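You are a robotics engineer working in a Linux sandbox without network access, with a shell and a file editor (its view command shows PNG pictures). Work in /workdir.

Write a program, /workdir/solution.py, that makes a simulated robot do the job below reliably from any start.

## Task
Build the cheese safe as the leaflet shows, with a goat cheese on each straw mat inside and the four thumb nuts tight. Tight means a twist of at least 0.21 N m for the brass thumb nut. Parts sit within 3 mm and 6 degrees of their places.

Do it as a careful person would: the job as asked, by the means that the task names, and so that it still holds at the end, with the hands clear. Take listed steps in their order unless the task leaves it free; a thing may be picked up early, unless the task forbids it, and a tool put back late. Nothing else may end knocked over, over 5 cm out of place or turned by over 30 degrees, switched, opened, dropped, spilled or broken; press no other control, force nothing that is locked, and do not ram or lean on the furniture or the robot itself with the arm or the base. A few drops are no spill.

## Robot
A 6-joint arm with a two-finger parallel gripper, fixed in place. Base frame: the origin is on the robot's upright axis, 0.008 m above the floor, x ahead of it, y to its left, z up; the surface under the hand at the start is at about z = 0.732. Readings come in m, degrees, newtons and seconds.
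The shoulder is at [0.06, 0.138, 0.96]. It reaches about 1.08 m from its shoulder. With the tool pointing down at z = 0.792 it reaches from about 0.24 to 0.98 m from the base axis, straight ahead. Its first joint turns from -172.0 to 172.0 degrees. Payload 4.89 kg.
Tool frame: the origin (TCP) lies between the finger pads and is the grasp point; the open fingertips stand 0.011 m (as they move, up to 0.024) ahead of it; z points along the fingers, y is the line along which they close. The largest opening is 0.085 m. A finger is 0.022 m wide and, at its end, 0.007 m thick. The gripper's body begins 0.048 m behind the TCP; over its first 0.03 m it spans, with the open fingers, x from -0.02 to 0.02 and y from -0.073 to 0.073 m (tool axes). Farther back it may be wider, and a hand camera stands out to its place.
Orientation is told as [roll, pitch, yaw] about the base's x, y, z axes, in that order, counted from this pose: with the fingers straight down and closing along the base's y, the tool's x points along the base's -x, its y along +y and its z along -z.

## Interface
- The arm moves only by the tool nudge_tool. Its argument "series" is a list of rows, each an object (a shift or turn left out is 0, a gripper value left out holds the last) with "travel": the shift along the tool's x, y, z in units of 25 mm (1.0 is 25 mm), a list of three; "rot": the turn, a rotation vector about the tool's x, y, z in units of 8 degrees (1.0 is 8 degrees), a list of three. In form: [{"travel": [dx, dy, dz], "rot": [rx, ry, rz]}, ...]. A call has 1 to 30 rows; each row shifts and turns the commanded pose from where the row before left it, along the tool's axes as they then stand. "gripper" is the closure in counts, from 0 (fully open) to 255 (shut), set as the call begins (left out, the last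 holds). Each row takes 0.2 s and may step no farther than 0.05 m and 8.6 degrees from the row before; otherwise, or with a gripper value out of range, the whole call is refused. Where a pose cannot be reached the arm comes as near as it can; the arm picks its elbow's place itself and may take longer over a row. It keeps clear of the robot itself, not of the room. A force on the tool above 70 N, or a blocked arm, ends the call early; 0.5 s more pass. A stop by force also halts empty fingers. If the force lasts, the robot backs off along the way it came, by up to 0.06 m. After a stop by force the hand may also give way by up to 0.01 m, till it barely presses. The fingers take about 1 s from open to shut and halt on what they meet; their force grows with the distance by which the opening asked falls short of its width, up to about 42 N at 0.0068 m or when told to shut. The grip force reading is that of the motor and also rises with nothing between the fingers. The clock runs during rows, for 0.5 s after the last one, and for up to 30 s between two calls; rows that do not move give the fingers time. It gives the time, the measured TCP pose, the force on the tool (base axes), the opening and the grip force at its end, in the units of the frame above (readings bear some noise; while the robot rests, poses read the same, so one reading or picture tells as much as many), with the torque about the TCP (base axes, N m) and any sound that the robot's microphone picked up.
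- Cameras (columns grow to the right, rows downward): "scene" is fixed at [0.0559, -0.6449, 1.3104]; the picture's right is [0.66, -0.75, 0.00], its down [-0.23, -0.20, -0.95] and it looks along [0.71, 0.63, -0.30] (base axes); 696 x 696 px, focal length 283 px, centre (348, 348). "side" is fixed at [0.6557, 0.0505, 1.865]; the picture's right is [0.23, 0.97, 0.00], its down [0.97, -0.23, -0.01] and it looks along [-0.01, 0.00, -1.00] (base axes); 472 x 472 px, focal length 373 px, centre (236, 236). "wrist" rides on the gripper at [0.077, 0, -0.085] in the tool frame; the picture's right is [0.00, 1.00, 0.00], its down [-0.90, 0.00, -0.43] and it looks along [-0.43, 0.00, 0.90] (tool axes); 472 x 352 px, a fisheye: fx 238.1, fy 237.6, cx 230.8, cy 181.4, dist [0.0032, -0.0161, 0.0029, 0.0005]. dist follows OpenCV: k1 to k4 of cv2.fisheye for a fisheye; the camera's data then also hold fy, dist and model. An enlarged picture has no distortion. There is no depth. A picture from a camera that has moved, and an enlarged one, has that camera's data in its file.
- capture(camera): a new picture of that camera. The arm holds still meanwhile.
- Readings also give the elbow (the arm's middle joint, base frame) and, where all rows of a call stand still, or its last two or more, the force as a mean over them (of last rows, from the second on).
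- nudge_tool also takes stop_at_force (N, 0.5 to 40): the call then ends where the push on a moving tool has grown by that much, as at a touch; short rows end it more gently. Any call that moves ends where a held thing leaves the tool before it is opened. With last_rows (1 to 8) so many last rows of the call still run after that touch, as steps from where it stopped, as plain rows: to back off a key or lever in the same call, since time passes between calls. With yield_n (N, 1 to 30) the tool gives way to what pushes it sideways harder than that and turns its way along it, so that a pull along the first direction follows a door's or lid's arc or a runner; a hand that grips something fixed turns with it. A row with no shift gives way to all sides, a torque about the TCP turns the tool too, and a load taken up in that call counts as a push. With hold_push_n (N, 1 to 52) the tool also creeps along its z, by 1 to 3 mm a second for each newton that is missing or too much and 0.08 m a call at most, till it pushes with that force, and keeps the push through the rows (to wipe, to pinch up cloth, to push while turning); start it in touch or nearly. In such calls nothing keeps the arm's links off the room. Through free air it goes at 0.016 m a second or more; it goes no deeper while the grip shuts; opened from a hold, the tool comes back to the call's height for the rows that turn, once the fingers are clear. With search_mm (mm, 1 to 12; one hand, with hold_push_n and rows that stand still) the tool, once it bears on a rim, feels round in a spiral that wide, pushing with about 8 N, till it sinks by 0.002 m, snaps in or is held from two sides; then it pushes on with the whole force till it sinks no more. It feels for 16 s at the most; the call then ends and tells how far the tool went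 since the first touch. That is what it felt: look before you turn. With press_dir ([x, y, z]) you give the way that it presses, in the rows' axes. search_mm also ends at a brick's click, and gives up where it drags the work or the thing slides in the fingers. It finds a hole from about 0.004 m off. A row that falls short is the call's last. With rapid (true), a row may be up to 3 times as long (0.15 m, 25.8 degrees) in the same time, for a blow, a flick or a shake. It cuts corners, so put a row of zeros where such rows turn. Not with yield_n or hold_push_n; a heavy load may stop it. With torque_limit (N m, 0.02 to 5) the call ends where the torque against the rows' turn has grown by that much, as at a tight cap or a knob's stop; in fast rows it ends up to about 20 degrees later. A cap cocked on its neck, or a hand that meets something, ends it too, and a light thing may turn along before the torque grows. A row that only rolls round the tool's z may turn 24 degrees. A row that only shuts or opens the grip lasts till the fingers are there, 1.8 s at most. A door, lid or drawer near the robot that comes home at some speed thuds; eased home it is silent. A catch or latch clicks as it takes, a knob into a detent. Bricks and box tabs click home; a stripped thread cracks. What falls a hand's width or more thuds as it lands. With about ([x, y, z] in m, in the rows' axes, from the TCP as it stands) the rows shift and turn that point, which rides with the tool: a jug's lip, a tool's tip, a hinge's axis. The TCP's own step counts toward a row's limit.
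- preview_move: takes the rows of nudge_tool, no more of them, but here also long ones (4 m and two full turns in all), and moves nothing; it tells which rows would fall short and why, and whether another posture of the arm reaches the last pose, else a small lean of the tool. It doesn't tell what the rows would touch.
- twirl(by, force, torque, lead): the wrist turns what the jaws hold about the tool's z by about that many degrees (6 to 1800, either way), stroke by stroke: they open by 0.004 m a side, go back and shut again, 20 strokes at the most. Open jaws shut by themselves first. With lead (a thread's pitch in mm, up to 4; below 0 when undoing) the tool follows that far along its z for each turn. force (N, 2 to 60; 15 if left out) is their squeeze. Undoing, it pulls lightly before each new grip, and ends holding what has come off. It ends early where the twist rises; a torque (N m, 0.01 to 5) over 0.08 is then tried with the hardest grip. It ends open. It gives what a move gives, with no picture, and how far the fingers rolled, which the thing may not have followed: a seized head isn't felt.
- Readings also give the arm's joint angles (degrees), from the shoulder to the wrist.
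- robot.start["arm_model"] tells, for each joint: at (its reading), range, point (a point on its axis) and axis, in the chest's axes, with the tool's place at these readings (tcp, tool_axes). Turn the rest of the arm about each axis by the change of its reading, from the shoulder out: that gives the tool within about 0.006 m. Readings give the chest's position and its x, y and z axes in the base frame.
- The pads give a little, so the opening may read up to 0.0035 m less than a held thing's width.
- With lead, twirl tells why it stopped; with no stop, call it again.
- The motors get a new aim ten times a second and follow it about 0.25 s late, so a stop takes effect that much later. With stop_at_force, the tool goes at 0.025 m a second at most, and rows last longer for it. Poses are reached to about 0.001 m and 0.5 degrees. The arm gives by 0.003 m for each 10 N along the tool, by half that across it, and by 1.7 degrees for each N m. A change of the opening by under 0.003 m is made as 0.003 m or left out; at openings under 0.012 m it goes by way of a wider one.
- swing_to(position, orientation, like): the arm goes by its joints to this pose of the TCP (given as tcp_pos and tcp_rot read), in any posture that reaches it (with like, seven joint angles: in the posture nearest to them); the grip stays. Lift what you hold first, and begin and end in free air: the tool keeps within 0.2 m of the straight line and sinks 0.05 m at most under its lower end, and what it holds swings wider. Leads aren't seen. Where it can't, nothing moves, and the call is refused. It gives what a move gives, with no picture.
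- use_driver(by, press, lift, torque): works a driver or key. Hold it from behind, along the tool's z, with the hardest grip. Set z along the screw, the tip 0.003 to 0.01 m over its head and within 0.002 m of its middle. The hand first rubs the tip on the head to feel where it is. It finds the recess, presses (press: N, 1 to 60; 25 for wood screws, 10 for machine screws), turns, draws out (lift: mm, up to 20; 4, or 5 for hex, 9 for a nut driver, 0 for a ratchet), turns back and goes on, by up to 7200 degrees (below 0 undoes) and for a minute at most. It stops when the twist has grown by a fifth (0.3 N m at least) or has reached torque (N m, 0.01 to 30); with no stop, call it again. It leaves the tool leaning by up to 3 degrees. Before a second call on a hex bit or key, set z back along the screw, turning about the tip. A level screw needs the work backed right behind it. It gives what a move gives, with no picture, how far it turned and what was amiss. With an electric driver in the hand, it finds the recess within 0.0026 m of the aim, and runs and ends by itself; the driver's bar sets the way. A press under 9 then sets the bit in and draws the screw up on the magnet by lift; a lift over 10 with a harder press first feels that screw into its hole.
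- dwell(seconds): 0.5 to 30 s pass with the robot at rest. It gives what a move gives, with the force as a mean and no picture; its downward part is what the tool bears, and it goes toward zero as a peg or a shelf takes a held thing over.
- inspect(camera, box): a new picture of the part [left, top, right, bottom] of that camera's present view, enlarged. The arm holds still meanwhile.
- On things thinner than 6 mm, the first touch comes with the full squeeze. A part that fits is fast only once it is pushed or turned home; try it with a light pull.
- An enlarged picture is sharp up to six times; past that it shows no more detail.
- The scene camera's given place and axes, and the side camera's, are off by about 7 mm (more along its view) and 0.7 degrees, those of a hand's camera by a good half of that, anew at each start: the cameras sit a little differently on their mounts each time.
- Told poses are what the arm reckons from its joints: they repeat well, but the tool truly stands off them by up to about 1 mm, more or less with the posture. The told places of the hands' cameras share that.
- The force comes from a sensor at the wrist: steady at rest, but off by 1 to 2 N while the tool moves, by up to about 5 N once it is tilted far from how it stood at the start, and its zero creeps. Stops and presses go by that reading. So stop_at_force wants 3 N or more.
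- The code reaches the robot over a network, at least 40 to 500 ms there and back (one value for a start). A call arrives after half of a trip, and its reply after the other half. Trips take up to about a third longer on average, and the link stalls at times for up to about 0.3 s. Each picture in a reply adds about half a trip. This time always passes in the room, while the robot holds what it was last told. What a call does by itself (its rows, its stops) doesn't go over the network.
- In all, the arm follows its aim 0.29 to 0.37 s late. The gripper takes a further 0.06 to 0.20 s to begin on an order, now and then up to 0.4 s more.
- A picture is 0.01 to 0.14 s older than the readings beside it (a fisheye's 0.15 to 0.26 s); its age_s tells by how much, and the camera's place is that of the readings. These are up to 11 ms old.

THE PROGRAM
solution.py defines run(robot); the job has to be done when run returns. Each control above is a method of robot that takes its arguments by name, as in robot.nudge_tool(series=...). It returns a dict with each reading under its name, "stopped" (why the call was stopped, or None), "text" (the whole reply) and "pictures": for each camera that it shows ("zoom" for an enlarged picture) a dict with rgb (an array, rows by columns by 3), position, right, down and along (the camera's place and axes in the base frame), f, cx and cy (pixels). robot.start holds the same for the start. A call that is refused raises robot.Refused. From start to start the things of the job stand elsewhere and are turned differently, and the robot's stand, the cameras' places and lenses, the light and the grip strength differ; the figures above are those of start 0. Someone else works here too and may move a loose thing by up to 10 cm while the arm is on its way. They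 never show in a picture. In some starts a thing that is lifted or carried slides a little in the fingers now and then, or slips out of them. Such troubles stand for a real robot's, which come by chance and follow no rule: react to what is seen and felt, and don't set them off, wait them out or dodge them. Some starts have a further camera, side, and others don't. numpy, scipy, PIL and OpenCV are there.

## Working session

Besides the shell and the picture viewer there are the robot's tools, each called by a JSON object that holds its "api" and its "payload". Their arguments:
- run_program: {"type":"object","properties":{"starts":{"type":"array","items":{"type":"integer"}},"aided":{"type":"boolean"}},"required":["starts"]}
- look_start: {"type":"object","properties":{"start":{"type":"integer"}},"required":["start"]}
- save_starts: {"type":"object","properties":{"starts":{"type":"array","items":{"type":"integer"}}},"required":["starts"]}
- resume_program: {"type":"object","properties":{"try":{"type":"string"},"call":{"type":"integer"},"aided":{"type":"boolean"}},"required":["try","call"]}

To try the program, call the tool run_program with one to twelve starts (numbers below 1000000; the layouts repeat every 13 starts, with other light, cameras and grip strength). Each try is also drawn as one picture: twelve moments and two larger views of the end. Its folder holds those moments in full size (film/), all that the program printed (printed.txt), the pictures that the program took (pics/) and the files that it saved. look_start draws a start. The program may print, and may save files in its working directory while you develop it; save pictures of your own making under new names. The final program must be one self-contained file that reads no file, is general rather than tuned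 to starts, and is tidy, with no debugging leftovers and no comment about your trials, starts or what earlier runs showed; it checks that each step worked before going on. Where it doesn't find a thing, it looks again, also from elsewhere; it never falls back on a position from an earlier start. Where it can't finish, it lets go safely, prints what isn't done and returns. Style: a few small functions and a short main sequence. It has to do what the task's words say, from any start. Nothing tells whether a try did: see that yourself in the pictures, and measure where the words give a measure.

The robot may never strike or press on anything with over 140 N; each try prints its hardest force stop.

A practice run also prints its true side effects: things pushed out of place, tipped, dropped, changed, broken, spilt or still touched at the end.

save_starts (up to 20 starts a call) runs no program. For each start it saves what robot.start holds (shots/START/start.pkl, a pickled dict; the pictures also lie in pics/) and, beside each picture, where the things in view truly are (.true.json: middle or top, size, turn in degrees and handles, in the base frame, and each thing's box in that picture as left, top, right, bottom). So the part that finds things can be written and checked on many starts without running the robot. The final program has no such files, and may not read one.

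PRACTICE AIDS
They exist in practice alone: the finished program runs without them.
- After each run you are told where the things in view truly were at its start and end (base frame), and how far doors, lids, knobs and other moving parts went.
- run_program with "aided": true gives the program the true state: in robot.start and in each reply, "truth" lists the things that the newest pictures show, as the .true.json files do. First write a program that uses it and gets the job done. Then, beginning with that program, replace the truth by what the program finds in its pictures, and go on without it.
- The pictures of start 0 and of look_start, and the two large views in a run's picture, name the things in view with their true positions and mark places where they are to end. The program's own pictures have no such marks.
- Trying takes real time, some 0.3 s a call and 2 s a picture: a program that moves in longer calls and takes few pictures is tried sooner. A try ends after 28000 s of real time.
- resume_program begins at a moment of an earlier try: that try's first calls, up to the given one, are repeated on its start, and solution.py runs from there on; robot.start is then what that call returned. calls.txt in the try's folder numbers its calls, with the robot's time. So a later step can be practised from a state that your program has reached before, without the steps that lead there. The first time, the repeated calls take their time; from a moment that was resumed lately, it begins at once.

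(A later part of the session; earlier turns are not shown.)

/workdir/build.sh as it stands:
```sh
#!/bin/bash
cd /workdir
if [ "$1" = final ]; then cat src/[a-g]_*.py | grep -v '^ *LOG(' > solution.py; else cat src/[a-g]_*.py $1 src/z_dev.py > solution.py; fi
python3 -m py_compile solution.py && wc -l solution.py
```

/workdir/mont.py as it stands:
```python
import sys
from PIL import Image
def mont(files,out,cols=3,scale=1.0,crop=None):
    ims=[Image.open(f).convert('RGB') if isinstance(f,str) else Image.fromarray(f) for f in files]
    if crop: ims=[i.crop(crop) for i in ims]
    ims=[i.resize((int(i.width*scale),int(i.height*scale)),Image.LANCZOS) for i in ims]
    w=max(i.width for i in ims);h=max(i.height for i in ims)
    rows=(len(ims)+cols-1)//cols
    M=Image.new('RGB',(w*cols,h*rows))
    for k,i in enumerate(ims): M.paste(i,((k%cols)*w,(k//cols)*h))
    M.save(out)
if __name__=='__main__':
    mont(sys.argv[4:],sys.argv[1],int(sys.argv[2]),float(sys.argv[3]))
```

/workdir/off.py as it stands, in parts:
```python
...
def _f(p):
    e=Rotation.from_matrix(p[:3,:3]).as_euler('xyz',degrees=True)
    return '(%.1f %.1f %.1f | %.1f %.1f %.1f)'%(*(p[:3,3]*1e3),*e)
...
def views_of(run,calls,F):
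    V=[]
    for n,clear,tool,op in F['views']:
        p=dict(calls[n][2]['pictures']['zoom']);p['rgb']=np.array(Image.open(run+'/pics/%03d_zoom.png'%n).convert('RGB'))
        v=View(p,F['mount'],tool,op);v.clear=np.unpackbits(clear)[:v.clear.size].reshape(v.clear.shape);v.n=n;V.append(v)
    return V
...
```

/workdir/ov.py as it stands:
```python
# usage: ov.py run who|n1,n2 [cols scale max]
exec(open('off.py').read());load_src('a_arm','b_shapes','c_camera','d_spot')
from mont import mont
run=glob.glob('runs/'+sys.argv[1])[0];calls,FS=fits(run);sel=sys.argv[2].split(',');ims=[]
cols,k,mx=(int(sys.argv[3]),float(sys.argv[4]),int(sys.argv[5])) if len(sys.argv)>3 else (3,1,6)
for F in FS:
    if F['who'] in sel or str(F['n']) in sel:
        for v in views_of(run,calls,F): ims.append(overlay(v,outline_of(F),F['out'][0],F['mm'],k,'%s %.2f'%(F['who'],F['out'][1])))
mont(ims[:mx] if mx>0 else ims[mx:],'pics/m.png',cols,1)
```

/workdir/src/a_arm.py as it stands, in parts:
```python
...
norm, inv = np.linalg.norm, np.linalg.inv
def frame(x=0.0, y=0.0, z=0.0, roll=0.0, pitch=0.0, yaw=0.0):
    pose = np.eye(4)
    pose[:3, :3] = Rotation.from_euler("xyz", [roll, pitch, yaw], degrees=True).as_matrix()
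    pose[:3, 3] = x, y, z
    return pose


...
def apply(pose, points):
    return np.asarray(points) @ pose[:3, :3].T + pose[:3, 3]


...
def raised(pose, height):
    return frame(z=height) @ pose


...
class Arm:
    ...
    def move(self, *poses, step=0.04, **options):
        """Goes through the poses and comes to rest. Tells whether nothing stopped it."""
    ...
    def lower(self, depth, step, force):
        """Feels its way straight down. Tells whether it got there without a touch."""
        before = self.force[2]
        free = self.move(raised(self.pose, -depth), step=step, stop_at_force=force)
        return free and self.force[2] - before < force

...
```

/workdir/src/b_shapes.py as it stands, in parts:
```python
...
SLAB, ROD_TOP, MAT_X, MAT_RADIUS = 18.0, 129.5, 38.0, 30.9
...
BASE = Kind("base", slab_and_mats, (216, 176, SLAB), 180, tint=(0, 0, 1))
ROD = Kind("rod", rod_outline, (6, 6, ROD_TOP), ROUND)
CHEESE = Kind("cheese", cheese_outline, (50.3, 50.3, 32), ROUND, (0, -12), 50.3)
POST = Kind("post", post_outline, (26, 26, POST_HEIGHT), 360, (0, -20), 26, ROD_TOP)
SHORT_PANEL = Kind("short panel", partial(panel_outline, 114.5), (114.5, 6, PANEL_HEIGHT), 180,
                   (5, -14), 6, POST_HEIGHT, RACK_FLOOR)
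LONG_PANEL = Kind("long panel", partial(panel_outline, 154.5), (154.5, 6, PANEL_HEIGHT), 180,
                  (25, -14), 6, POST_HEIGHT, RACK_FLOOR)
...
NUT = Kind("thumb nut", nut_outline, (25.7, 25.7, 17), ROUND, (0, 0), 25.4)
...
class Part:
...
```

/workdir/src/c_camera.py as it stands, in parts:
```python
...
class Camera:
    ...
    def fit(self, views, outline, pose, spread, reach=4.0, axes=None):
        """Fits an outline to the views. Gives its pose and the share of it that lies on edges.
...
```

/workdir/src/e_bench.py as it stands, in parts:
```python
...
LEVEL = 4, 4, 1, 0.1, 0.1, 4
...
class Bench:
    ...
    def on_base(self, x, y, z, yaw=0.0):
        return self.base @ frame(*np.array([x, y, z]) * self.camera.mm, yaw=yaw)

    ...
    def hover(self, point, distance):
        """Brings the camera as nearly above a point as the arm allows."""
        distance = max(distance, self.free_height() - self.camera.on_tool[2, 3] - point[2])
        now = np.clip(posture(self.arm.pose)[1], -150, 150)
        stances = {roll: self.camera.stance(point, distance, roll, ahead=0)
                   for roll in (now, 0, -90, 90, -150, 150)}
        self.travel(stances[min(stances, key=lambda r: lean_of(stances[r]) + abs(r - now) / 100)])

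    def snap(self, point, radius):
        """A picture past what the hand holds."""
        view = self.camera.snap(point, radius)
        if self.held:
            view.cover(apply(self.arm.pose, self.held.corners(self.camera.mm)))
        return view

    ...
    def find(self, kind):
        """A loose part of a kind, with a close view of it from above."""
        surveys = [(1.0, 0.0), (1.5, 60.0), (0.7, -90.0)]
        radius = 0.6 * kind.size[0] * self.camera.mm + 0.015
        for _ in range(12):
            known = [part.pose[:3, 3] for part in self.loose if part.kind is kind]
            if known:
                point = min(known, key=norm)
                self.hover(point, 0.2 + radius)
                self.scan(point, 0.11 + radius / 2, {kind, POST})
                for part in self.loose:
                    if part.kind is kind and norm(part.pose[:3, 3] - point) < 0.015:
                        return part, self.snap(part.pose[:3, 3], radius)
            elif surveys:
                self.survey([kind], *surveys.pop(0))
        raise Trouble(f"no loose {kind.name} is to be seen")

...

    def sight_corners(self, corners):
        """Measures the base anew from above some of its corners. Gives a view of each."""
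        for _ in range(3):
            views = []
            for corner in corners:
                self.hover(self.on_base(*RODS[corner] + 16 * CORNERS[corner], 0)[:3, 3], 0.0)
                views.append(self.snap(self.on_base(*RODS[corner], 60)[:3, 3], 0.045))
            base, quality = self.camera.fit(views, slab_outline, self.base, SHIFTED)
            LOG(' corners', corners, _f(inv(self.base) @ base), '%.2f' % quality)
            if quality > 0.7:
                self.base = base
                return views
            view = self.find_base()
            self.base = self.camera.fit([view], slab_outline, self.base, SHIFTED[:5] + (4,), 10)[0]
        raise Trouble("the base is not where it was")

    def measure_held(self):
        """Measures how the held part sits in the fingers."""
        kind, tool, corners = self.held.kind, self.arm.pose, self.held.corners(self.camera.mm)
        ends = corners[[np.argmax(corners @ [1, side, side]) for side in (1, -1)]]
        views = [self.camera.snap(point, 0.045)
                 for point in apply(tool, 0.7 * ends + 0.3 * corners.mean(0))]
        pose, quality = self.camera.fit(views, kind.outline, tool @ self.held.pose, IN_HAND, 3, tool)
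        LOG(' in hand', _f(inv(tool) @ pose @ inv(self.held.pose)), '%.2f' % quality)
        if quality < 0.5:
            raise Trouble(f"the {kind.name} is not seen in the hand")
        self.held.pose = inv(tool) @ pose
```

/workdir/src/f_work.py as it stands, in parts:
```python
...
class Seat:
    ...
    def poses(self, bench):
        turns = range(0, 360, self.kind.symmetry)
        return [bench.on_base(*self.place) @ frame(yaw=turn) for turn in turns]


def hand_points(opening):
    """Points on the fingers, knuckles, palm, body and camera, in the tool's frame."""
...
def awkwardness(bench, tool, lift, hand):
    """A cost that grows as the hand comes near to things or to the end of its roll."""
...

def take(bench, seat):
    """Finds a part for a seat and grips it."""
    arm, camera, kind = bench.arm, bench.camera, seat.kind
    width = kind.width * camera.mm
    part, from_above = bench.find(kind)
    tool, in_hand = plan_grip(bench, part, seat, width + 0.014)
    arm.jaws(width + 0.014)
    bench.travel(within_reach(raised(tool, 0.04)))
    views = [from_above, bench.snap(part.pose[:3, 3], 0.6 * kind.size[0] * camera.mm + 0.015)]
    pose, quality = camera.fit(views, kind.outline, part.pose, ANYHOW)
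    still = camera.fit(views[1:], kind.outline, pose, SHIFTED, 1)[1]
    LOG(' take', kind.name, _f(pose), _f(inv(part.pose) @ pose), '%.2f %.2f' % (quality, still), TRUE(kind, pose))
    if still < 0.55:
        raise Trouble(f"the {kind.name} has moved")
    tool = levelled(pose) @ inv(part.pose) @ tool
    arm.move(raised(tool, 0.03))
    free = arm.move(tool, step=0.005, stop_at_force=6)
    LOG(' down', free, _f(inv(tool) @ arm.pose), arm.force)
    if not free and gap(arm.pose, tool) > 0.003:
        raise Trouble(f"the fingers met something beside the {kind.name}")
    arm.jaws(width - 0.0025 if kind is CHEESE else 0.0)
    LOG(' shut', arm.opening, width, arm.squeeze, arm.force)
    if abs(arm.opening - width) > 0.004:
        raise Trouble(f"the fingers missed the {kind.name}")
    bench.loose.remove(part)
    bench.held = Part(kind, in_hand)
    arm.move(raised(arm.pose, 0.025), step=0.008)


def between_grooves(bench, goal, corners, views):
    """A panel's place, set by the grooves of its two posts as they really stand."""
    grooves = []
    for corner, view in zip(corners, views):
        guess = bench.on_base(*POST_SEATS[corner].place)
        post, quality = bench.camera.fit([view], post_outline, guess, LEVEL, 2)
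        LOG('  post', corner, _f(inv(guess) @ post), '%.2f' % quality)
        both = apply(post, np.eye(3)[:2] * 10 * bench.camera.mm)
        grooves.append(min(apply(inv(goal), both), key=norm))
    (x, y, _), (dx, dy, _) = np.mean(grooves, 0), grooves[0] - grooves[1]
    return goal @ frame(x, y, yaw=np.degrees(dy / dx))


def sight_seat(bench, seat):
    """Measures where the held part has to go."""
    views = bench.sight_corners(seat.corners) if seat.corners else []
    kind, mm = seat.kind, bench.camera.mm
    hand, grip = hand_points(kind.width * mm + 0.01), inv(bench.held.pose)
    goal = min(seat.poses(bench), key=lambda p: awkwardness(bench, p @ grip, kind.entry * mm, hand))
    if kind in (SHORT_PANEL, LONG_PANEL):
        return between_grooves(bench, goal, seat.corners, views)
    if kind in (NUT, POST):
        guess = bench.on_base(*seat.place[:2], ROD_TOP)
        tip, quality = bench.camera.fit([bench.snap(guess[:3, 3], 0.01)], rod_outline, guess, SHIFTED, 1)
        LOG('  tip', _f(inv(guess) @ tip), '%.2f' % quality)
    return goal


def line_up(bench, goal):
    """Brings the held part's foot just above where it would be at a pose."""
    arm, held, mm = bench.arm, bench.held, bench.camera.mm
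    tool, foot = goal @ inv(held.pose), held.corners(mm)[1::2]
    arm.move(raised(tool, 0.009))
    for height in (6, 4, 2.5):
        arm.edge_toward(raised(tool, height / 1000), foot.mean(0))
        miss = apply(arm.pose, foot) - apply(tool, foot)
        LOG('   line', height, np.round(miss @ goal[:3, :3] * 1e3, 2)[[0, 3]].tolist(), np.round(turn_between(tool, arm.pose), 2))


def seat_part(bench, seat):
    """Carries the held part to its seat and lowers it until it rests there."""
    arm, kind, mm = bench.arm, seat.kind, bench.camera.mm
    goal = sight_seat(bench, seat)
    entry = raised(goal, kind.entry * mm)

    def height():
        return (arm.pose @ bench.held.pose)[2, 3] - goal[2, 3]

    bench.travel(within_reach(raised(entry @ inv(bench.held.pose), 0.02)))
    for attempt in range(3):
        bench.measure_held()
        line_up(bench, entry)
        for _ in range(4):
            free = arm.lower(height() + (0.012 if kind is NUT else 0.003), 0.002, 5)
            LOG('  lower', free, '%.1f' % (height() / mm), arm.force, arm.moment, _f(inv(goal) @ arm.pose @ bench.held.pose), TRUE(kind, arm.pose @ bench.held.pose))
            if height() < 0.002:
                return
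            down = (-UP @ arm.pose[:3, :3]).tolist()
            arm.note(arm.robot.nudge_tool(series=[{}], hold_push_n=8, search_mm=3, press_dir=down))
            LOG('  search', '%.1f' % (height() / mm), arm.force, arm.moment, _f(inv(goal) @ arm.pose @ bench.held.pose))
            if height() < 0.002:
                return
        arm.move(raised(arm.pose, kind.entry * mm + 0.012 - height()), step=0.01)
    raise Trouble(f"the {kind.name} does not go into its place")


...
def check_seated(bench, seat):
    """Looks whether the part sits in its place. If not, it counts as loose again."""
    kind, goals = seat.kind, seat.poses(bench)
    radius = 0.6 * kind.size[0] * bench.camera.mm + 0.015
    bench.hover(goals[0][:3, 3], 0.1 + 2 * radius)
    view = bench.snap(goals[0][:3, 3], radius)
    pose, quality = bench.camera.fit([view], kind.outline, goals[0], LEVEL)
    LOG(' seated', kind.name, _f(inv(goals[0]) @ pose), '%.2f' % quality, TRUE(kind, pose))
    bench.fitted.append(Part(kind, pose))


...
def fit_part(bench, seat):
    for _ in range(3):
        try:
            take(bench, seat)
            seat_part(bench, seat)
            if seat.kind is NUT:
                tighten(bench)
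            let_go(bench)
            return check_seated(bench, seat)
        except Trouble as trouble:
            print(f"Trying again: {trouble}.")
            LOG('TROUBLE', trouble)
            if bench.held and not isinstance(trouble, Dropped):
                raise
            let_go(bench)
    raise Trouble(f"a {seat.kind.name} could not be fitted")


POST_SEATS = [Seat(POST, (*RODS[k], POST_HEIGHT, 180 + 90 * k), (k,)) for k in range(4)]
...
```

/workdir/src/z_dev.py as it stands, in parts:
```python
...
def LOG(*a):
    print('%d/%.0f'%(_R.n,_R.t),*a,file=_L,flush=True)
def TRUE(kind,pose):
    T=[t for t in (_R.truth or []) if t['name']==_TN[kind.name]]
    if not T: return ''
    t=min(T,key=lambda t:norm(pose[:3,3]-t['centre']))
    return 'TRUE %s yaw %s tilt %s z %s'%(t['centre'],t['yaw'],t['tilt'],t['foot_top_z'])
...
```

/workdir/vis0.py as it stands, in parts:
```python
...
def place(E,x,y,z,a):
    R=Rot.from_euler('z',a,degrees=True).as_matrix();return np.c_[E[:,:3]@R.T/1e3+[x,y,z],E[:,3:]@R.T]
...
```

{"api": "run_program", "payload": {"starts": [1,3,6], "aided": true}}

```text
start 1: the program ran to its end; ended at 703 s after 322 calls; force stops 0; side effects: none; picture: runs/014_start1/film.png
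truly, at the start (base frame, m): grooved post middle [0.496, 0.201, 0.798], turned -133.0 degrees; grooved post middle [0.701, 0.247, 0.798], turned -44.0 degrees; grooved post middle [0.649, 0.325, 0.798], turned 151.0 degrees; grooved post middle [0.547, 0.348, 0.798], turned 116.0 degrees; short mesh panel middle [0.824, 0.337, 0.806], turned -129.0 degrees; short mesh panel middle [0.857, 0.31, 0.806], turned -129.0 degrees; long mesh panel middle [0.89, 0.284, 0.806], turned -129.0 degrees; long mesh panel middle [0.923, 0.257, 0.806], turned -129.0 degrees; round goat cheese middle [0.89, 0.094, 0.759], turned 94.0 degrees; round goat cheese middle [0.433, -0.142, 0.759], turned -67.0 degrees; cheese safe roof middle [0.742, -0.191, 0.763], turned 152.0 degrees; brass thumb nut middle [0.478, 0.373, 0.751], turned 109.0 degrees; brass thumb nut middle [0.548, 0.281, 0.751], turned -64.0 degrees; brass thumb nut middle [0.801, 0.029, 0.751], turned -78.0 degrees; brass thumb nut middle [0.448, 0.1, 0.751], turned 158.0 degrees; cheese slate middle [0.545, -0.093, 0.746], turned -103.0 degrees
truly, at the end (base frame, m): grooved post middle [0.631, 0.195, 0.817], turned -102.0 degrees; grooved post middle [0.721, 0.0, 0.817], turned 77.0 degrees; grooved post middle [0.848, 0.029, 0.756], turned 28.0 degrees; grooved post middle [0.593, 0.029, 0.817], turned -12.0 degrees; short mesh panel middle [0.824, 0.337, 0.806], turned -129.0 degrees; short mesh panel middle [0.857, 0.31, 0.806], turned -129.0 degrees; long mesh panel middle [0.89, 0.284, 0.806], turned -129.0 degrees; long mesh panel middle [0.923, 0.257, 0.806], turned -129.0 degrees; round goat cheese middle [0.667, 0.06, 0.777], turned 171.0 degrees; round goat cheese middle [0.684, 0.134, 0.777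], turned 40.0 degrees; cheese safe roof middle [0.742, -0.191, 0.763], turned 152.0 degrees; brass thumb nut middle [0.478, 0.373, 0.751], turned 109.0 degrees; brass thumb nut middle [0.548, 0.281, 0.751], turned -64.0 degrees; brass thumb nut middle [0.8, 0.029, 0.751], turned -78.0 degrees; brass thumb nut middle [0.448, 0.1, 0.751], turned 158.0 degrees; cheese safe base middle [0.676, 0.097, 0.817], turned -103.0 degrees
Trying again: a part slipped out of the fingers.
Trying again: a part slipped out of the fingers.
Trying again: no loose post is to be seen.
Trying again: no loose post is to be seen.
Trying again: no loose post is to be seen.
Not finished: a post could not be fitted.

start 3: the program ran to its end; ended at 224 s after 104 calls; force stops 0; side effects: safe post1 is still touched; picture: runs/014_start3/film.png
truly, at the start (base frame, m): grooved post middle [0.515, 0.444, 0.797], turned -56.0 degrees; grooved post middle [0.428, 0.454, 0.797], turned 28.0 degrees; grooved post middle [0.384, 0.519, 0.797], turned -171.0 degrees; grooved post middle [0.463, 0.565, 0.797], turned 102.0 degrees; short mesh panel middle [0.597, 0.501, 0.805], turned -72.0 degrees; short mesh panel middle [0.638, 0.514, 0.805], turned -72.0 degrees; long mesh panel middle [0.68, 0.527, 0.805], turned -72.0 degrees; long mesh panel middle [0.721, 0.541, 0.805], turned -72.0 degrees; round goat cheese middle [0.455, 0.042, 0.757], turned 120.0 degrees; round goat cheese middle [0.337, 0.171, 0.757], turned -42.0 degrees; cheese safe roof middle [0.73, -0.068, 0.761], turned -81.0 degrees; brass thumb nut middle [0.775, 0.347, 0.749], turned 168.0 degrees; brass thumb nut middle [0.403, 0.308, 0.749], turned -175.0 degrees; brass thumb nut middle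 [0.429, 0.243, 0.749], turned 12.0 degrees; brass thumb nut middle [0.782, 0.26, 0.749], turned 31.0 degrees; cheese slate middle [0.547, 0.068, 0.744], turned -85.0 degrees
truly, at the end (base frame, m): grooved post middle [0.515, 0.444, 0.797], turned -56.0 degrees; grooved post middle [0.51, 0.639, 1.128], turned -45.0 degrees; grooved post middle [0.384, 0.519, 0.797], turned -171.0 degrees; grooved post middle [0.463, 0.565, 0.797], turned 102.0 degrees; short mesh panel middle [0.597, 0.501, 0.805], turned -72.0 degrees; short mesh panel middle [0.638, 0.514, 0.805], turned -72.0 degrees; long mesh panel middle [0.68, 0.527, 0.805], turned -72.0 degrees; long mesh panel middle [0.721, 0.541, 0.805], turned -72.0 degrees; round goat cheese middle [0.614, 0.25, 0.775], turned -145.0 degrees; round goat cheese middle [0.607, 0.329, 0.775], turned 54.0 degrees; cheese safe roof middle [0.73, -0.068, 0.761], turned -81.0 degrees; brass thumb nut middle [0.775, 0.347, 0.749], turned 168.0 degrees; brass thumb nut middle [0.403, 0.308, 0.749], turned -175.0 degrees; brass thumb nut middle [0.429, 0.243, 0.749], turned 12.0 degrees; brass thumb nut middle [0.782, 0.26, 0.749], turned 31.0 degrees
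Trying again: the base is not to be seen.
Not finished: the base is not to be seen.

start 6: the program ran to its end; ended at 726 s after 316 calls; force stops 0; side effects: none; picture: runs/014_start6/film.png
truly, at the start (base frame, m): grooved post middle [0.526, 0.13, 0.799], turned -135.0 degrees; grooved post middle [0.606, 0.253, 0.799], turned -10.0 degrees; grooved post middle [0.523, 0.368, 0.799], turned 139.0 degrees; grooved post middle [0.629, 0.394, 0.799], turned 62.0 degrees; short mesh panel middle [0.696, 0.327, 0.806], turned -105.0 degrees; short mesh panel middle [0.738, 0.316, 0.806], turned -105.0 degrees; long mesh panel middle [0.781, 0.304, 0.806], turned -105.0 degrees; long mesh panel middle [0.823, 0.292, 0.806], turned -105.0 degrees; round goat cheese middle [0.864, 0.035, 0.758], turned 144.0 degrees; round goat cheese middle [0.447, -0.235, 0.758], turned -150.0 degrees; cheese safe roof middle [0.742, -0.26, 0.762], turned 159.0 degrees; brass thumb nut middle [0.865, 0.226, 0.75], turned 141.0 degrees; brass thumb nut middle [0.493, 0.201, 0.75], turned 125.0 degrees; brass thumb nut middle [0.486, -0.066, 0.75], turned 4.0 degrees; brass thumb nut middle [0.573, 0.183, 0.75], turned 79.0 degrees
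truly, at the end (base frame, m): grooved post middle [0.533, 0.225, 0.755], turned 170.0 degrees; grooved post middle [0.588, -0.008, 0.818], turned -14.0 degrees; grooved post middle [0.631, 0.163, 0.818], turned -105.0 degrees; grooved post middle [0.72, -0.042, 0.818], turned 73.0 degrees; short mesh panel middle [0.696, 0.327, 0.806], turned -105.0 degrees; short mesh panel middle [0.738, 0.316, 0.806], turned -105.0 degrees; long mesh panel middle [0.781, 0.304, 0.806], turned -105.0 degrees; long mesh panel middle [0.823, 0.292, 0.806], turned -105.0 degrees; round goat cheese middle [0.685, 0.099, 0.777], turned -140.0 degrees; round goat cheese middle [0.666, 0.021, 0.777], turned -45.0 degrees; cheese safe roof middle [0.742, -0.26, 0.762], turned 159.0 degrees; brass thumb nut middle [0.865, 0.226, 0.75], turned 141.0 degrees; brass thumb nut middle [0.493, 0.201, 0.75], turned 125.0 degrees; brass thumb nut middle [0.486, -0.066, 0.75], turned 4.0 degrees; brass thumb nut middle [0.573, 0.183, 0.75], turned 79.0 degrees; cheese safe base middle [0.676, 0.061, 0.818], turned -104.0 degrees
Trying again: a part slipped out of the fingers.
Trying again: a part slipped out of the fingers.
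Trying again: a part slipped out of the fingers.
Trying again: no loose post is to be seen.
Trying again: no loose post is to be seen.
Not finished: a post could not be fitted.
```

```bash
cd /workdir; cat > show.sh <<'E'
#!/bin/bash
grep -v -e ' spot ' -e ' grip ' -e 'line [64]' -e ' down ' -e "row [0-9]*: force" runs/$1/dev.txt | sed 's/; the commanded pose is now the measured one//; s/ TRUE.*//' | cut -c1-${2:-220}
E
chmod +x show.sh; ./show.sh 014_start6 | tail -n +2 | head -100; grep -B3 TROUBLE runs/014_start1/dev.txt | cut -c1-150 | head -12; grep corners runs/014_start3/dev.txt
```

```text
36/97  take cheese (446.45 -234.58 775.07 | -2.23 0.24 -0.02) (0.16 0.86 0.57 | -2.23 0.24 -0.02) 0.95 0.94
39/102  shut 0.0525 0.05264621329738296 4.0 [-0.2  0.5  0.6]
41/107       [nudge_tool] STOP ['heard: thud', 'stopped in row 12: the held thing left the tool']
41/107 TROUBLE a part slipped out of the fingers
49/122  take cheese (863.46 35.00 774.64 | -0.29 -0.74 -0.03) (-0.45 0.05 -0.44 | -0.29 -0.74 -0.03) 1.00 1.00
52/128  shut 0.0525 0.05264621329738296 3.9 [0.3 0.1 1.2]
55/134  corners (0,) (-0.20 -0.00 -0.00 | -0.00 0.00 0.02) 0.90
58/138  in hand (0.38 -0.32 0.82 | -0.12 -2.77 -0.00) 0.95
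62/145    line 2.5 [[-0.21, 0.09, 2.21], [-0.15, 0.03, 2.47]] [ 0.05 -0.34  0.07]
63/146   lower False -0.2 [ 0.2 -0.1  0.2] [0.02 0.04 0.02] (-0.40 -0.22 -0.16 | -0.06 -0.34 -0.06)
67/153  seated cheese (0.11 0.09 1.37 | -0.00 -0.00 -0.00) 1.00
113/254  take cheese (487.36 -136.89 777.98 | -3.26 -11.36 0.28) (-3.52 0.85 -0.92 | -3.26 -11.36 0.29) 0.76 0.96
116/260  shut 0.0525 0.05264621329738296 4.2 [-0.1  0.5  1.4]
119/266  corners (1,) (0.01 0.38 0.00 | 0.00 0.00 -0.02) 1.00
122/272  in hand (1.21 -0.48 0.16 | -1.54 -2.37 -0.03) 0.93
126/278    line 2.5 [[-0.66, 0.32, 2.09], [-0.42, 0.07, 2.22]] [-0.07  0.17  0.26]
127/280   lower False -0.3 [-0.2  0.4  0.5] [-0.02 -0.06  0.03] (-0.73 0.30 -0.34 | 0.18 0.03 -0.26)
131/287  seated cheese (-0.61 -0.44 1.02 | -0.00 -0.00 -0.00) 0.98
137/298  take post (525.90 129.38 855.28 | 0.22 -0.23 -135.40) (0.06 0.10 0.04 | 0.22 -0.23 0.14) 1.00 1.00
140/304  shut 0.0272 0.027212754388309286 23.9 [0.7 0.6 1.3]
142/308       [nudge_tool] STOP ['stopped in row 4: the held thing left the tool']
142/308 TROUBLE a part slipped out of the fingers
150/320  take post (522.92 367.65 855.41 | 0.41 -0.18 138.48) (0.06 0.19 0.33 | 0.42 -0.18 -0.07) 0.99 1.00
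153/326  shut 0.0272 0.027212754388309286 23.6 [0.4 0.7 0.8]
156/332  corners (0,) (-0.00 -0.02 -0.00 | -0.00 0.00 -0.04) 0.80
157/332   tip (0.04 -0.14 0.00 | -0.00 0.00 -0.00) 1.00
160/339  in hand (-0.78 -0.26 3.91 | 0.07 0.42 0.20) 0.88
164/346    line 2.5 [[0.85, -0.25, 2.77], [0.86, -0.26, 2.77]] [ 0.05 -0.05  0.01]
165/349   lower False 115.3 [0.9 0.4 0.7] [-0.03  0.11  0.03] (0.63 -0.33 120.71 | 0.05 0.05 -0.01)
166/360       [nudge_tool]  ['the tool went since the first touch: [0.0001, 0.0005, -0.0805]']
166/360   search 38.6 [0.9 0.6 1.1] [-0.07  0.02  0.01] (0.01 -0.18 40.42 | 0.55 0.15 -0.01)
167/364   lower False 6.0 [0.4 0.3 0.9] [0.03 0.04 0.  ] (-0.25 0.32 6.32 | 0.55 0.15 -0.01)
168/369       [nudge_tool] STOP ['the tool went since the first touch: [0.0012, 0.0009, 0.0]', 'stopped in row 1: it sank and bears again, or is held from two sides']
168/369   search 6.0 [ 0.  -0.8  1.8] [-0.06  0.09  0.  ] (-1.59 1.04 6.31 | 0.25 -0.25 -0.01)
169/371   lower False 6.0 [ 0.5 -0.2  1.5] [0.04 0.04 0.  ] (-1.46 0.97 6.31 | 0.25 -0.15 -0.01)
170/379       [nudge_tool] STOP ['the tool went since the first touch: [-0.0021, -0.0021, -0.0074]', 'stopped in row 1: it sank and bears again, or is held from two sides']
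170/379   search -1.0 [ 0.2 -0.2  2. ] [ 0.04 -0.04  0.  ] (1.02 -0.53 -1.09 | -0.15 0.35 -0.01)
174/385  seated post (1.33 -0.94 0.90 | -0.00 0.01 0.02) 0.88
180/396  take post (606.29 252.73 855.11 | -0.12 -0.06 -9.58) (0.12 -0.22 -0.20 | -0.12 -0.06 -0.05) 1.00 1.00
183/401  shut 0.0272 0.027212754388309286 24.3 [0.1 0.  0.7]
186/408  corners (1,) (-0.60 0.79 0.00 | 0.00 -0.00 0.50) 1.00
187/408   tip (-0.22 -0.06 0.00 | -0.00 -0.00 -0.00) 0.94
190/411  in hand (-0.74 -0.51 0.39 | -0.57 0.67 -0.38) 0.91
194/418    line 2.5 [[-0.17, 0.43, 2.72], [-0.05, 0.32, 2.84]] [-0.33  0.1   0.24]
195/421   lower False 115.1 [ 0.1 -0.6  2.2] [ 0.08 -0.01  0.01] (-0.23 -0.68 120.52 | 0.34 0.09 -0.24)
196/432       [nudge_tool]  ['the tool went since the first touch: [0.0003, 0.0006, -0.0797]']
196/432   search 39.1 [ 0.1 -0.7  0.8] [ 0.1  -0.01  0.01] (0.00 0.31 40.93 | 0.13 -0.41 -0.24)
197/437   lower False 5.7 [-0.3  0.3  1.5] [-0.02 -0.03  0.02] (0.63 0.10 5.93 | 0.03 -0.41 -0.24)
198/443       [nudge_tool] STOP ['the tool went since the first touch: [-0.0006, -0.0011, 0.0001]', 'stopped in row 1: it sank and bears again, or is held from two sides']
198/443   search 5.6 [1.5 0.  0.2] [ 0.02 -0.01  0.01] (0.34 -1.07 5.83 | 0.63 -0.71 -0.14)
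199/444   lower False 5.6 [0.4 0.4 2.9] [-0.06  0.1  -0.01] (0.44 -1.05 5.83 | 0.63 -0.71 -0.14)
200/453       [nudge_tool] STOP ['the tool went since the first touch: [-0.0006, 0.0022, -0.0077]', 'stopped in row 1: it sank and bears again, or is held from two sides']
200/453   search -1.8 [ 0.2 -0.3  1. ] [ 0.03 -0.05  0.01] (-0.58 1.11 -1.87 | 0.43 -0.71 0.26)
204/459  seated post (-0.96 1.24 0.64 | 0.00 -0.00 -0.46) 0.85
210/470  take post (629.24 393.56 855.38 | 0.08 0.09 61.63) (-0.21 -0.04 0.17 | 0.08 0.09 0.06) 1.00 1.00
213/477  shut 0.0272 0.027212754388309286 24.1 [ 0.5 -0.4  0.6]
216/484  corners (2,) (0.49 -0.00 -0.00 | -0.00 -0.00 -0.33) 0.95
217/484   tip (-0.54 -0.31 -0.00 | -0.00 -0.00 0.00) 0.74
220/488  in hand (-0.40 -0.54 0.51 | -0.18 -0.03 -0.08) 0.90
224/495    line 2.5 [[-0.16, -0.35, 2.63], [-0.07, -0.45, 2.46]] [ 0.26 -0.11  0.2 ]
226/504       [nudge_tool] STOP ['stopped in row 9: the held thing left the tool']
226/504 TROUBLE a part slipped out of the fingers
270/612 TROUBLE no loose post is to be seen
314/721 TROUBLE no loose post is to be seen
62/135  down True (-0.35 -0.33 0.31 | -0.00 0.10 0.08) [ 0.2 -0.5  0.9]
63/136  shut 0.0505 0.05075481304835324 6.3 [ 0.4 -0.2  0.8]
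65/140       [nudge_tool] STOP ['heard: thud', 'stopped in row 6: the held thing left the tool; the commanded pose is now the measured one']
65/140 TROUBLE a part slipped out of the fingers
--
166/333  shut 0.0265 0.026235092231753167 25.8 [0.3 0.1 1.1]
169/339  corners (2,) (0.00 0.00 0.00 | -0.00 0.00 0.00) 0.00
178/359       [nudge_tool] STOP ['heard: thud', 'stopped in row 9: the held thing left the tool; the commanded pose is now the measured one']
178/359 TROUBLE a part slipped out of the fingers
--
240/507    spot post (625.39 201.99 856.85 | 0.04 -0.12 -102.37) 0.75 0.91
242/511    spot post (625.02 191.82 857.47 | 0.09 0.08 -102.09) 0.60 0.91
42/107  corners (0,) (0.00 0.30 0.00 | 0.00 0.00 -0.01) 0.95
66/150  corners (1,) (-0.30 -0.11 0.00 | 0.00 0.00 0.03) 1.00
90/191  corners (0,) (0.00 0.00 0.00 | -0.00 0.00 -0.00) 0.00
```

```bash
cd /workdir && grep -e 'take' -e TROUBLE -e 'base' runs/013_start1/dev.txt | cut -c1-250; grep base runs/014_start1/dev.txt; grep -e take -e 'in hand' runs/014_start1/dev.txt | cut -c1-220; python3 ov.py 014_start6 measure_held,check_seated 4 0.8 -8
```

```text
18/33 base (675.70 96.62 760.90 | 0.08 0.18 77.09) 0.93805685193042 0.0010089126489781336 (-2.63 1.16 1.22 | 0.09 -0.17 0.02)
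36/91  take cheese (432.58 -143.05 776.77 | -0.33 0.14 -0.00) (0.01 0.07 1.19 | -0.33 0.14 -0.00) 0.48 0.00 TRUE [0.443, -0.069, 0.759] yaw -65.0 tilt 0 z [0.743, 0.775]
36/91 TROUBLE the cheese has moved
46/106  take cheese (442.37 -69.04 775.50 | -1.02 0.05 -0.03) (-0.03 0.47 -0.03 | -1.02 0.05 -0.03) 0.95 1.00 TRUE [0.443, -0.069, 0.759] yaw -65.0 tilt 0 z [0.743, 0.775]
70/147  take cheese (889.58 93.21 774.59 | -0.29 0.39 -0.05) (0.03 0.03 -1.03 | -0.29 0.39 -0.05) 0.93 1.00 TRUE [0.89, 0.094, 0.759] yaw 94.0 tilt 0 z [0.743, 0.775]
77/163 TROUBLE the arm was stopped on its way
18/33 base (675.74 96.64 761.04 | 0.12 0.17 77.08) 0.9397539244802715 0.0010090420089135833 (-2.69 1.42 1.13 | 0.13 -0.16 0.03)
36/90  take cheese (432.57 -142.68 775.76 | -0.94 0.27 -0.02) (0.04 0.60 -0.02 | -0.94 0.27 -0.02) 0.90 0.96 TRUE [0.433, -0.142, 0.759] yaw -67.0 tilt 0 z [0.743, 0.775]
45/106  in hand (0.99 -0.24 0.52 | -0.01 -2.79 -0.00) 0.91
60/131  take cheese (889.25 93.43 775.20 | -0.55 -0.86 -0.02) (-0.24 0.31 -0.58 | -0.55 -0.86 -0.02) 0.87 1.00 TRUE [0.89, 0.094, 0.759] yaw 94.0 tilt 0 z [0.743, 0.775]
85/178  take cheese (889.28 88.19 775.58 | -0.12 -1.69 -0.02) (-0.54 0.25 -0.12 | -0.12 -1.69 -0.02) 0.98 1.00 TRUE [0.891, 0.089, 0.759] yaw 94.0 tilt 0 z [0.743, 0.775]
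94/195  in hand (0.49 -0.61 1.09 | -0.47 -2.94 -0.01) 0.89
109/219  take post (496.16 200.57 853.49 | 0.09 -0.26 -133.32) (0.00 0.10 -0.06 | 0.09 -0.26 -0.06) 1.00 1.00 TRUE [0.496, 0.201, 0.798] yaw -133.0 tilt 0 z [0.743, 0.854]
119/233  in hand (-0.26 -0.52 -0.73 | -0.11 0.46 0.26) 0.93
136/272  take post (546.69 346.91 853.60 | 0.54 -0.06 116.38) (0.00 0.01 0.22 | 0.54 -0.06 -0.14) 0.99 0.99 TRUE [0.547, 0.348, 0.798] yaw 116.0 tilt 0 z [0.743, 0.854]
146/289  in hand (-0.14 -0.36 0.30 | -0.03 -0.14 0.75) 0.98
163/328  take post (648.51 323.98 854.00 | 0.77 0.62 151.43) (0.06 0.00 0.36 | 0.77 0.62 0.04) 0.82 0.93 TRUE [0.649, 0.325, 0.798] yaw 151.0 tilt 0 z [0.743, 0.854]
186/375  take post (700.93 246.58 853.23 | -0.16 0.22 -44.35) (-0.13 -0.09 -0.31 | -0.16 0.22 -0.02) 0.99 0.99 TRUE [0.701, 0.247, 0.798] yaw -44.0 tilt 0 z [0.743, 0.854]
196/392  in hand (1.05 -0.42 -0.57 | 0.27 0.02 -0.06) 0.92Traceback (most recent call last):
  File "/workdir/ov.py", line 8, in <module>
    for v in views_of(run,calls,F): ims.append(overlay(v,outline_of(F),F['out'][0],F['mm'],k,'%s %.2f'%(F['who'],F['out'][1])))
             ~~~~~~~~^^^^^^^^^^^^^
  File "<string>", line 25, in views_of
    fp = builtins.open(filename, "rb")
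FileNotFoundError: [Errno 2] No such file or directory: 'runs/014_start6/pics/057_zoom.png'
```

View /workdir/pics/m.png

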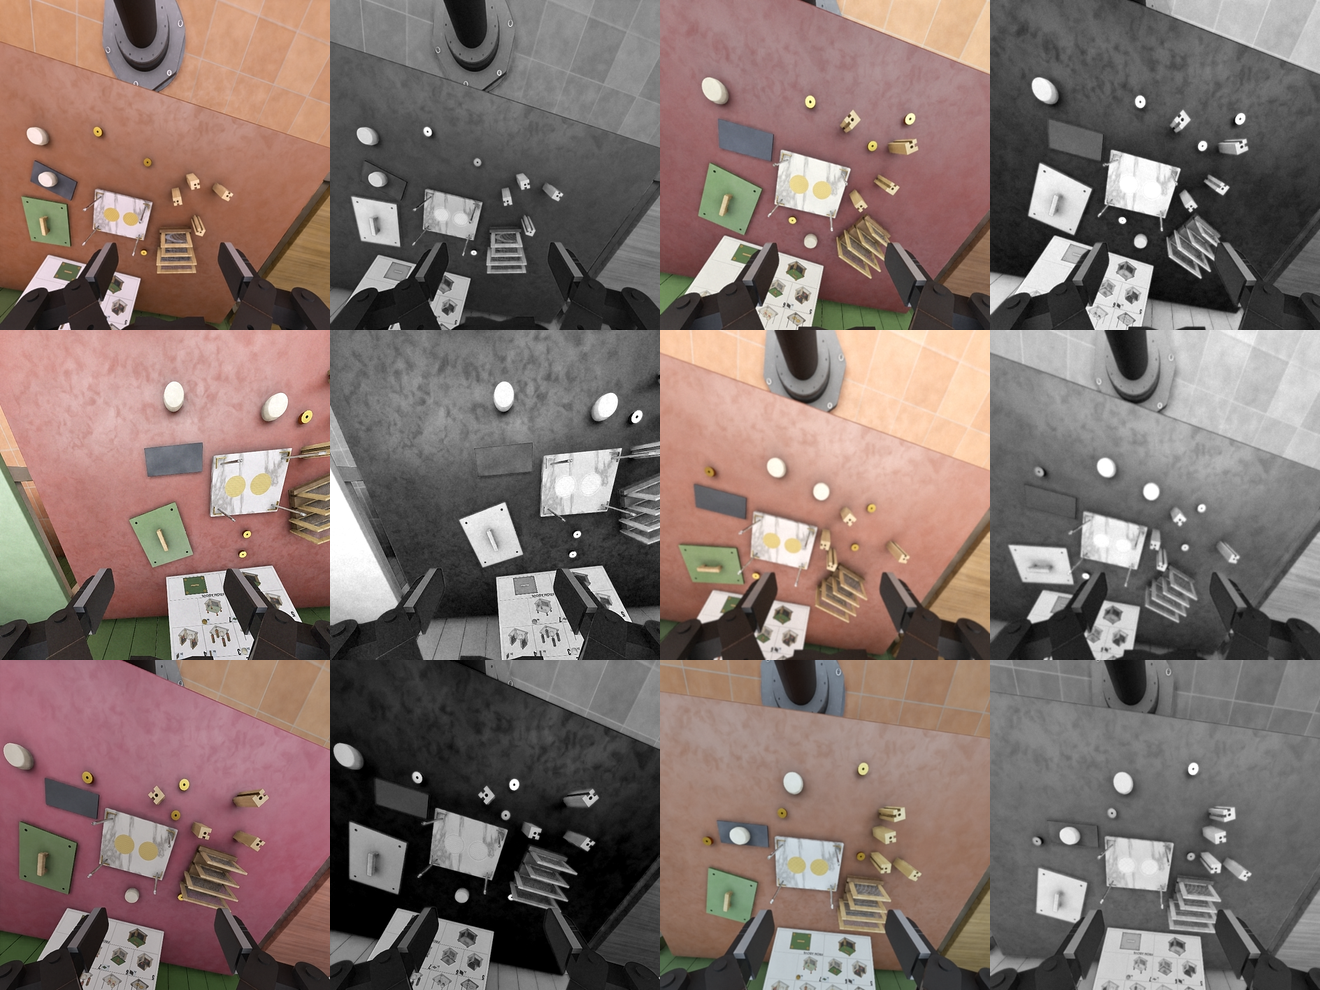

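```bash
cd /workdir && ls runs/014_start6/pics | grep png | tr '\n' ' ' | cut -c1-700; python3 - <<'E'
s=open('src/z_dev.py').read()
s=s.replace("            extra=[","            if name=='inspect': cv2.imwrite('z%03d.jpg'%s.n,r['pictures']['zoom']['rgb'][...,::-1],[cv2.IMWRITE_JPEG_QUALITY,96,cv2.IMWRITE_JPEG_SAMPLING_FACTOR,cv2.IMWRITE_JPEG_SAMPLING_FACTOR_444])\n            extra=[")
open('src/z_dev.py','w').write(s)
s=open('off.py').read().replace("run+'/pics/%03d_zoom.png'%n","run+'/z%03d.jpg'%n");open('off.py','w').write(s)

s=open('src/e_bench.py').read()
i=s.index('    def sight_corners');j=s.index('    def measure_held')
s=s[:i]+'''    def sight(self, kind, guess):
        """Measures a part that should be at a pose, from straight above."""
        radius = 0.6 * kind.size[0] * self.camera.mm + 0.015
        self.hover(guess[:3, 3], 0.1 + 1.5 * radius)
        pose, quality = self.camera.fit([self.snap(guess[:3, 3], radius)], kind.outline, guess, LEVEL, 2)
        LOG(' sight', kind.name, _f(inv(guess) @ pose), '%.2f' % quality, TRUE(kind, pose))
        return pose, quality

'''+s[j:]
open('src/e_bench.py','w').write(s)
s=open('src/z_dev.py').read().replace("_TN[kind.name]","_TN.get(kind.name)");open('src/z_dev.py','w').write(s)

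s=open('src/f_work.py').read()
i=s.index('def between_grooves');j=s.index('def line_up')
s=s[:i]+'''def between_grooves(bench, goal, corners):
    """A panel's place, set by the grooves of its two posts as they really stand."""
    grooves = []
    for corner in corners:
        post, _ = bench.sight(POST, bench.on_base(*POST_SEATS[corner].place))
        both = apply(post, np.eye(3)[:2] * 10 * bench.camera.mm)
        grooves.append(min(apply(inv(goal), both), key=norm))
    (x, y, _), (dx, dy, _) = np.mean(grooves, 0), grooves[0] - grooves[1]
    LOG('  grooves %.2f %.2f %.2f span %.2f' % (x * 1e3, y * 1e3, np.degrees(dy / dx), dx / bench.camera.mm))
    return goal @ frame(x, y, yaw=np.degrees(dy / dx))


def sight_seat(bench, seat):
    """Measures where a part has to go."""
    kind = seat.kind
    if kind in (CHEESE, POST):
        bench.sight(BASE, bench.base)
    goal = bench.on_base(*seat.place)
    if kind in (SHORT_PANEL, LONG_PANEL):
        return between_grooves(bench, goal, seat.corners)
    if kind in (NUT, POST):
        bench.sight(ROD, bench.on_base(*seat.place[:2], ROD_TOP))
    return goal


'''+s[j:]
s=s.replace('''def seat_part(bench, seat):''','''def seat_part(bench, seat, goal):''').replace('''    goal = sight_seat(bench, seat)
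    entry''','''    hand, grip = hand_points(kind.width * mm + 0.01), inv(bench.held.pose)
    goal = min((goal @ frame(yaw=turn) for turn in range(0, 360, kind.symmetry)),
               key=lambda pose: awkwardness(bench, pose @ grip, kind.entry * mm, hand))
    entry''').replace('''            take(bench, seat)
            seat_part(bench, seat)''','''            goal = sight_seat(bench, seat)
            take(bench, seat)
            seat_part(bench, seat, goal)''')
s=s.replace('''        for _ in range(4):
            free = arm.lower(''','''        for _ in range(4):
            if kind is POST and height() < 0.1:
                arm.move(raised(goal @ frame(0.0006, 0.0006), max(height(), 0.012)) @ inv(bench.held.pose))
                LOG('  inward', arm.force, arm.moment, _f(inv(goal) @ arm.pose @ bench.held.pose))
            free = arm.lower(''')
s=s.replace('''    kind, goals = seat.kind, seat.poses(bench)
    radius = 0.6 * kind.size[0] * bench.camera.mm + 0.015
    bench.hover(goals[0][:3, 3], 0.1 + 2 * radius)
    view = bench.snap(goals[0][:3, 3], radius)
    pose, quality = bench.camera.fit([view], kind.outline, goals[0], LEVEL)
    LOG(' seated', kind.name, _f(inv(goals[0]) @ pose), '%.2f' % quality, TRUE(kind, pose))
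    bench.fitted.append(Part(kind, pose))''','''    pose, quality = bench.sight(seat.kind, bench.on_base(*seat.place))
    bench.fitted.append(Part(seat.kind, pose))''')
s=s.replace('''            LOG('TROUBLE', trouble)
''','''            LOG('TROUBLE', trouble)
            if "no loose" in str(trouble):
                raise
''').replace("    for _ in range(3):\n        try:","    for _ in range(5):\n        try:")
open('src/f_work.py','w').write(s)
s=open('src/e_bench.py').read().replace("[(1.0, 0.0), (1.5, 60.0), (0.7, -90.0)]","[(1.0, 0.0)]");open('src/e_bench.py','w').write(s)
E
./build.sh
```

```text
000_scene.png 000_side.png 000_wrist.png 002_zoom.png 005_zoom.png 007_zoom.png 010_zoom.png 012_zoom.png 015_zoom.png 017_zoom.png 020_zoom.png 022_zoom.png 025_zoom.png 028_zoom.png 031_zoom.png 034_zoom.png 037_zoom.png 040_zoom.png 043_zoom.png 044_zoom.png 048_zoom.png 060_zoom.png 061_zoom.png 065_zoom.png 072_zoom.png 075_zoom.png 076_zoom.png 086_zoom.png 089_zoom.png 091_zoom.png 093_zoom.png 096_zoom.png 098_zoom.png 100_zoom.png 103_zoom.png 105_zoom.png 107_zoom.png 110_zoom.png 112_zoom.png 114_zoom.png 117_zoom.png 119_zoom.png 122_zoom.png 124_zoom.png 126_zoom.png 128_zoom.png 131_zoom.png 133_zoom.png 135_zoom.png 136_zoom.png 140_zoom.png 146_zoom.png 149_zoom.png 150_zoom.
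970 solution.py
```

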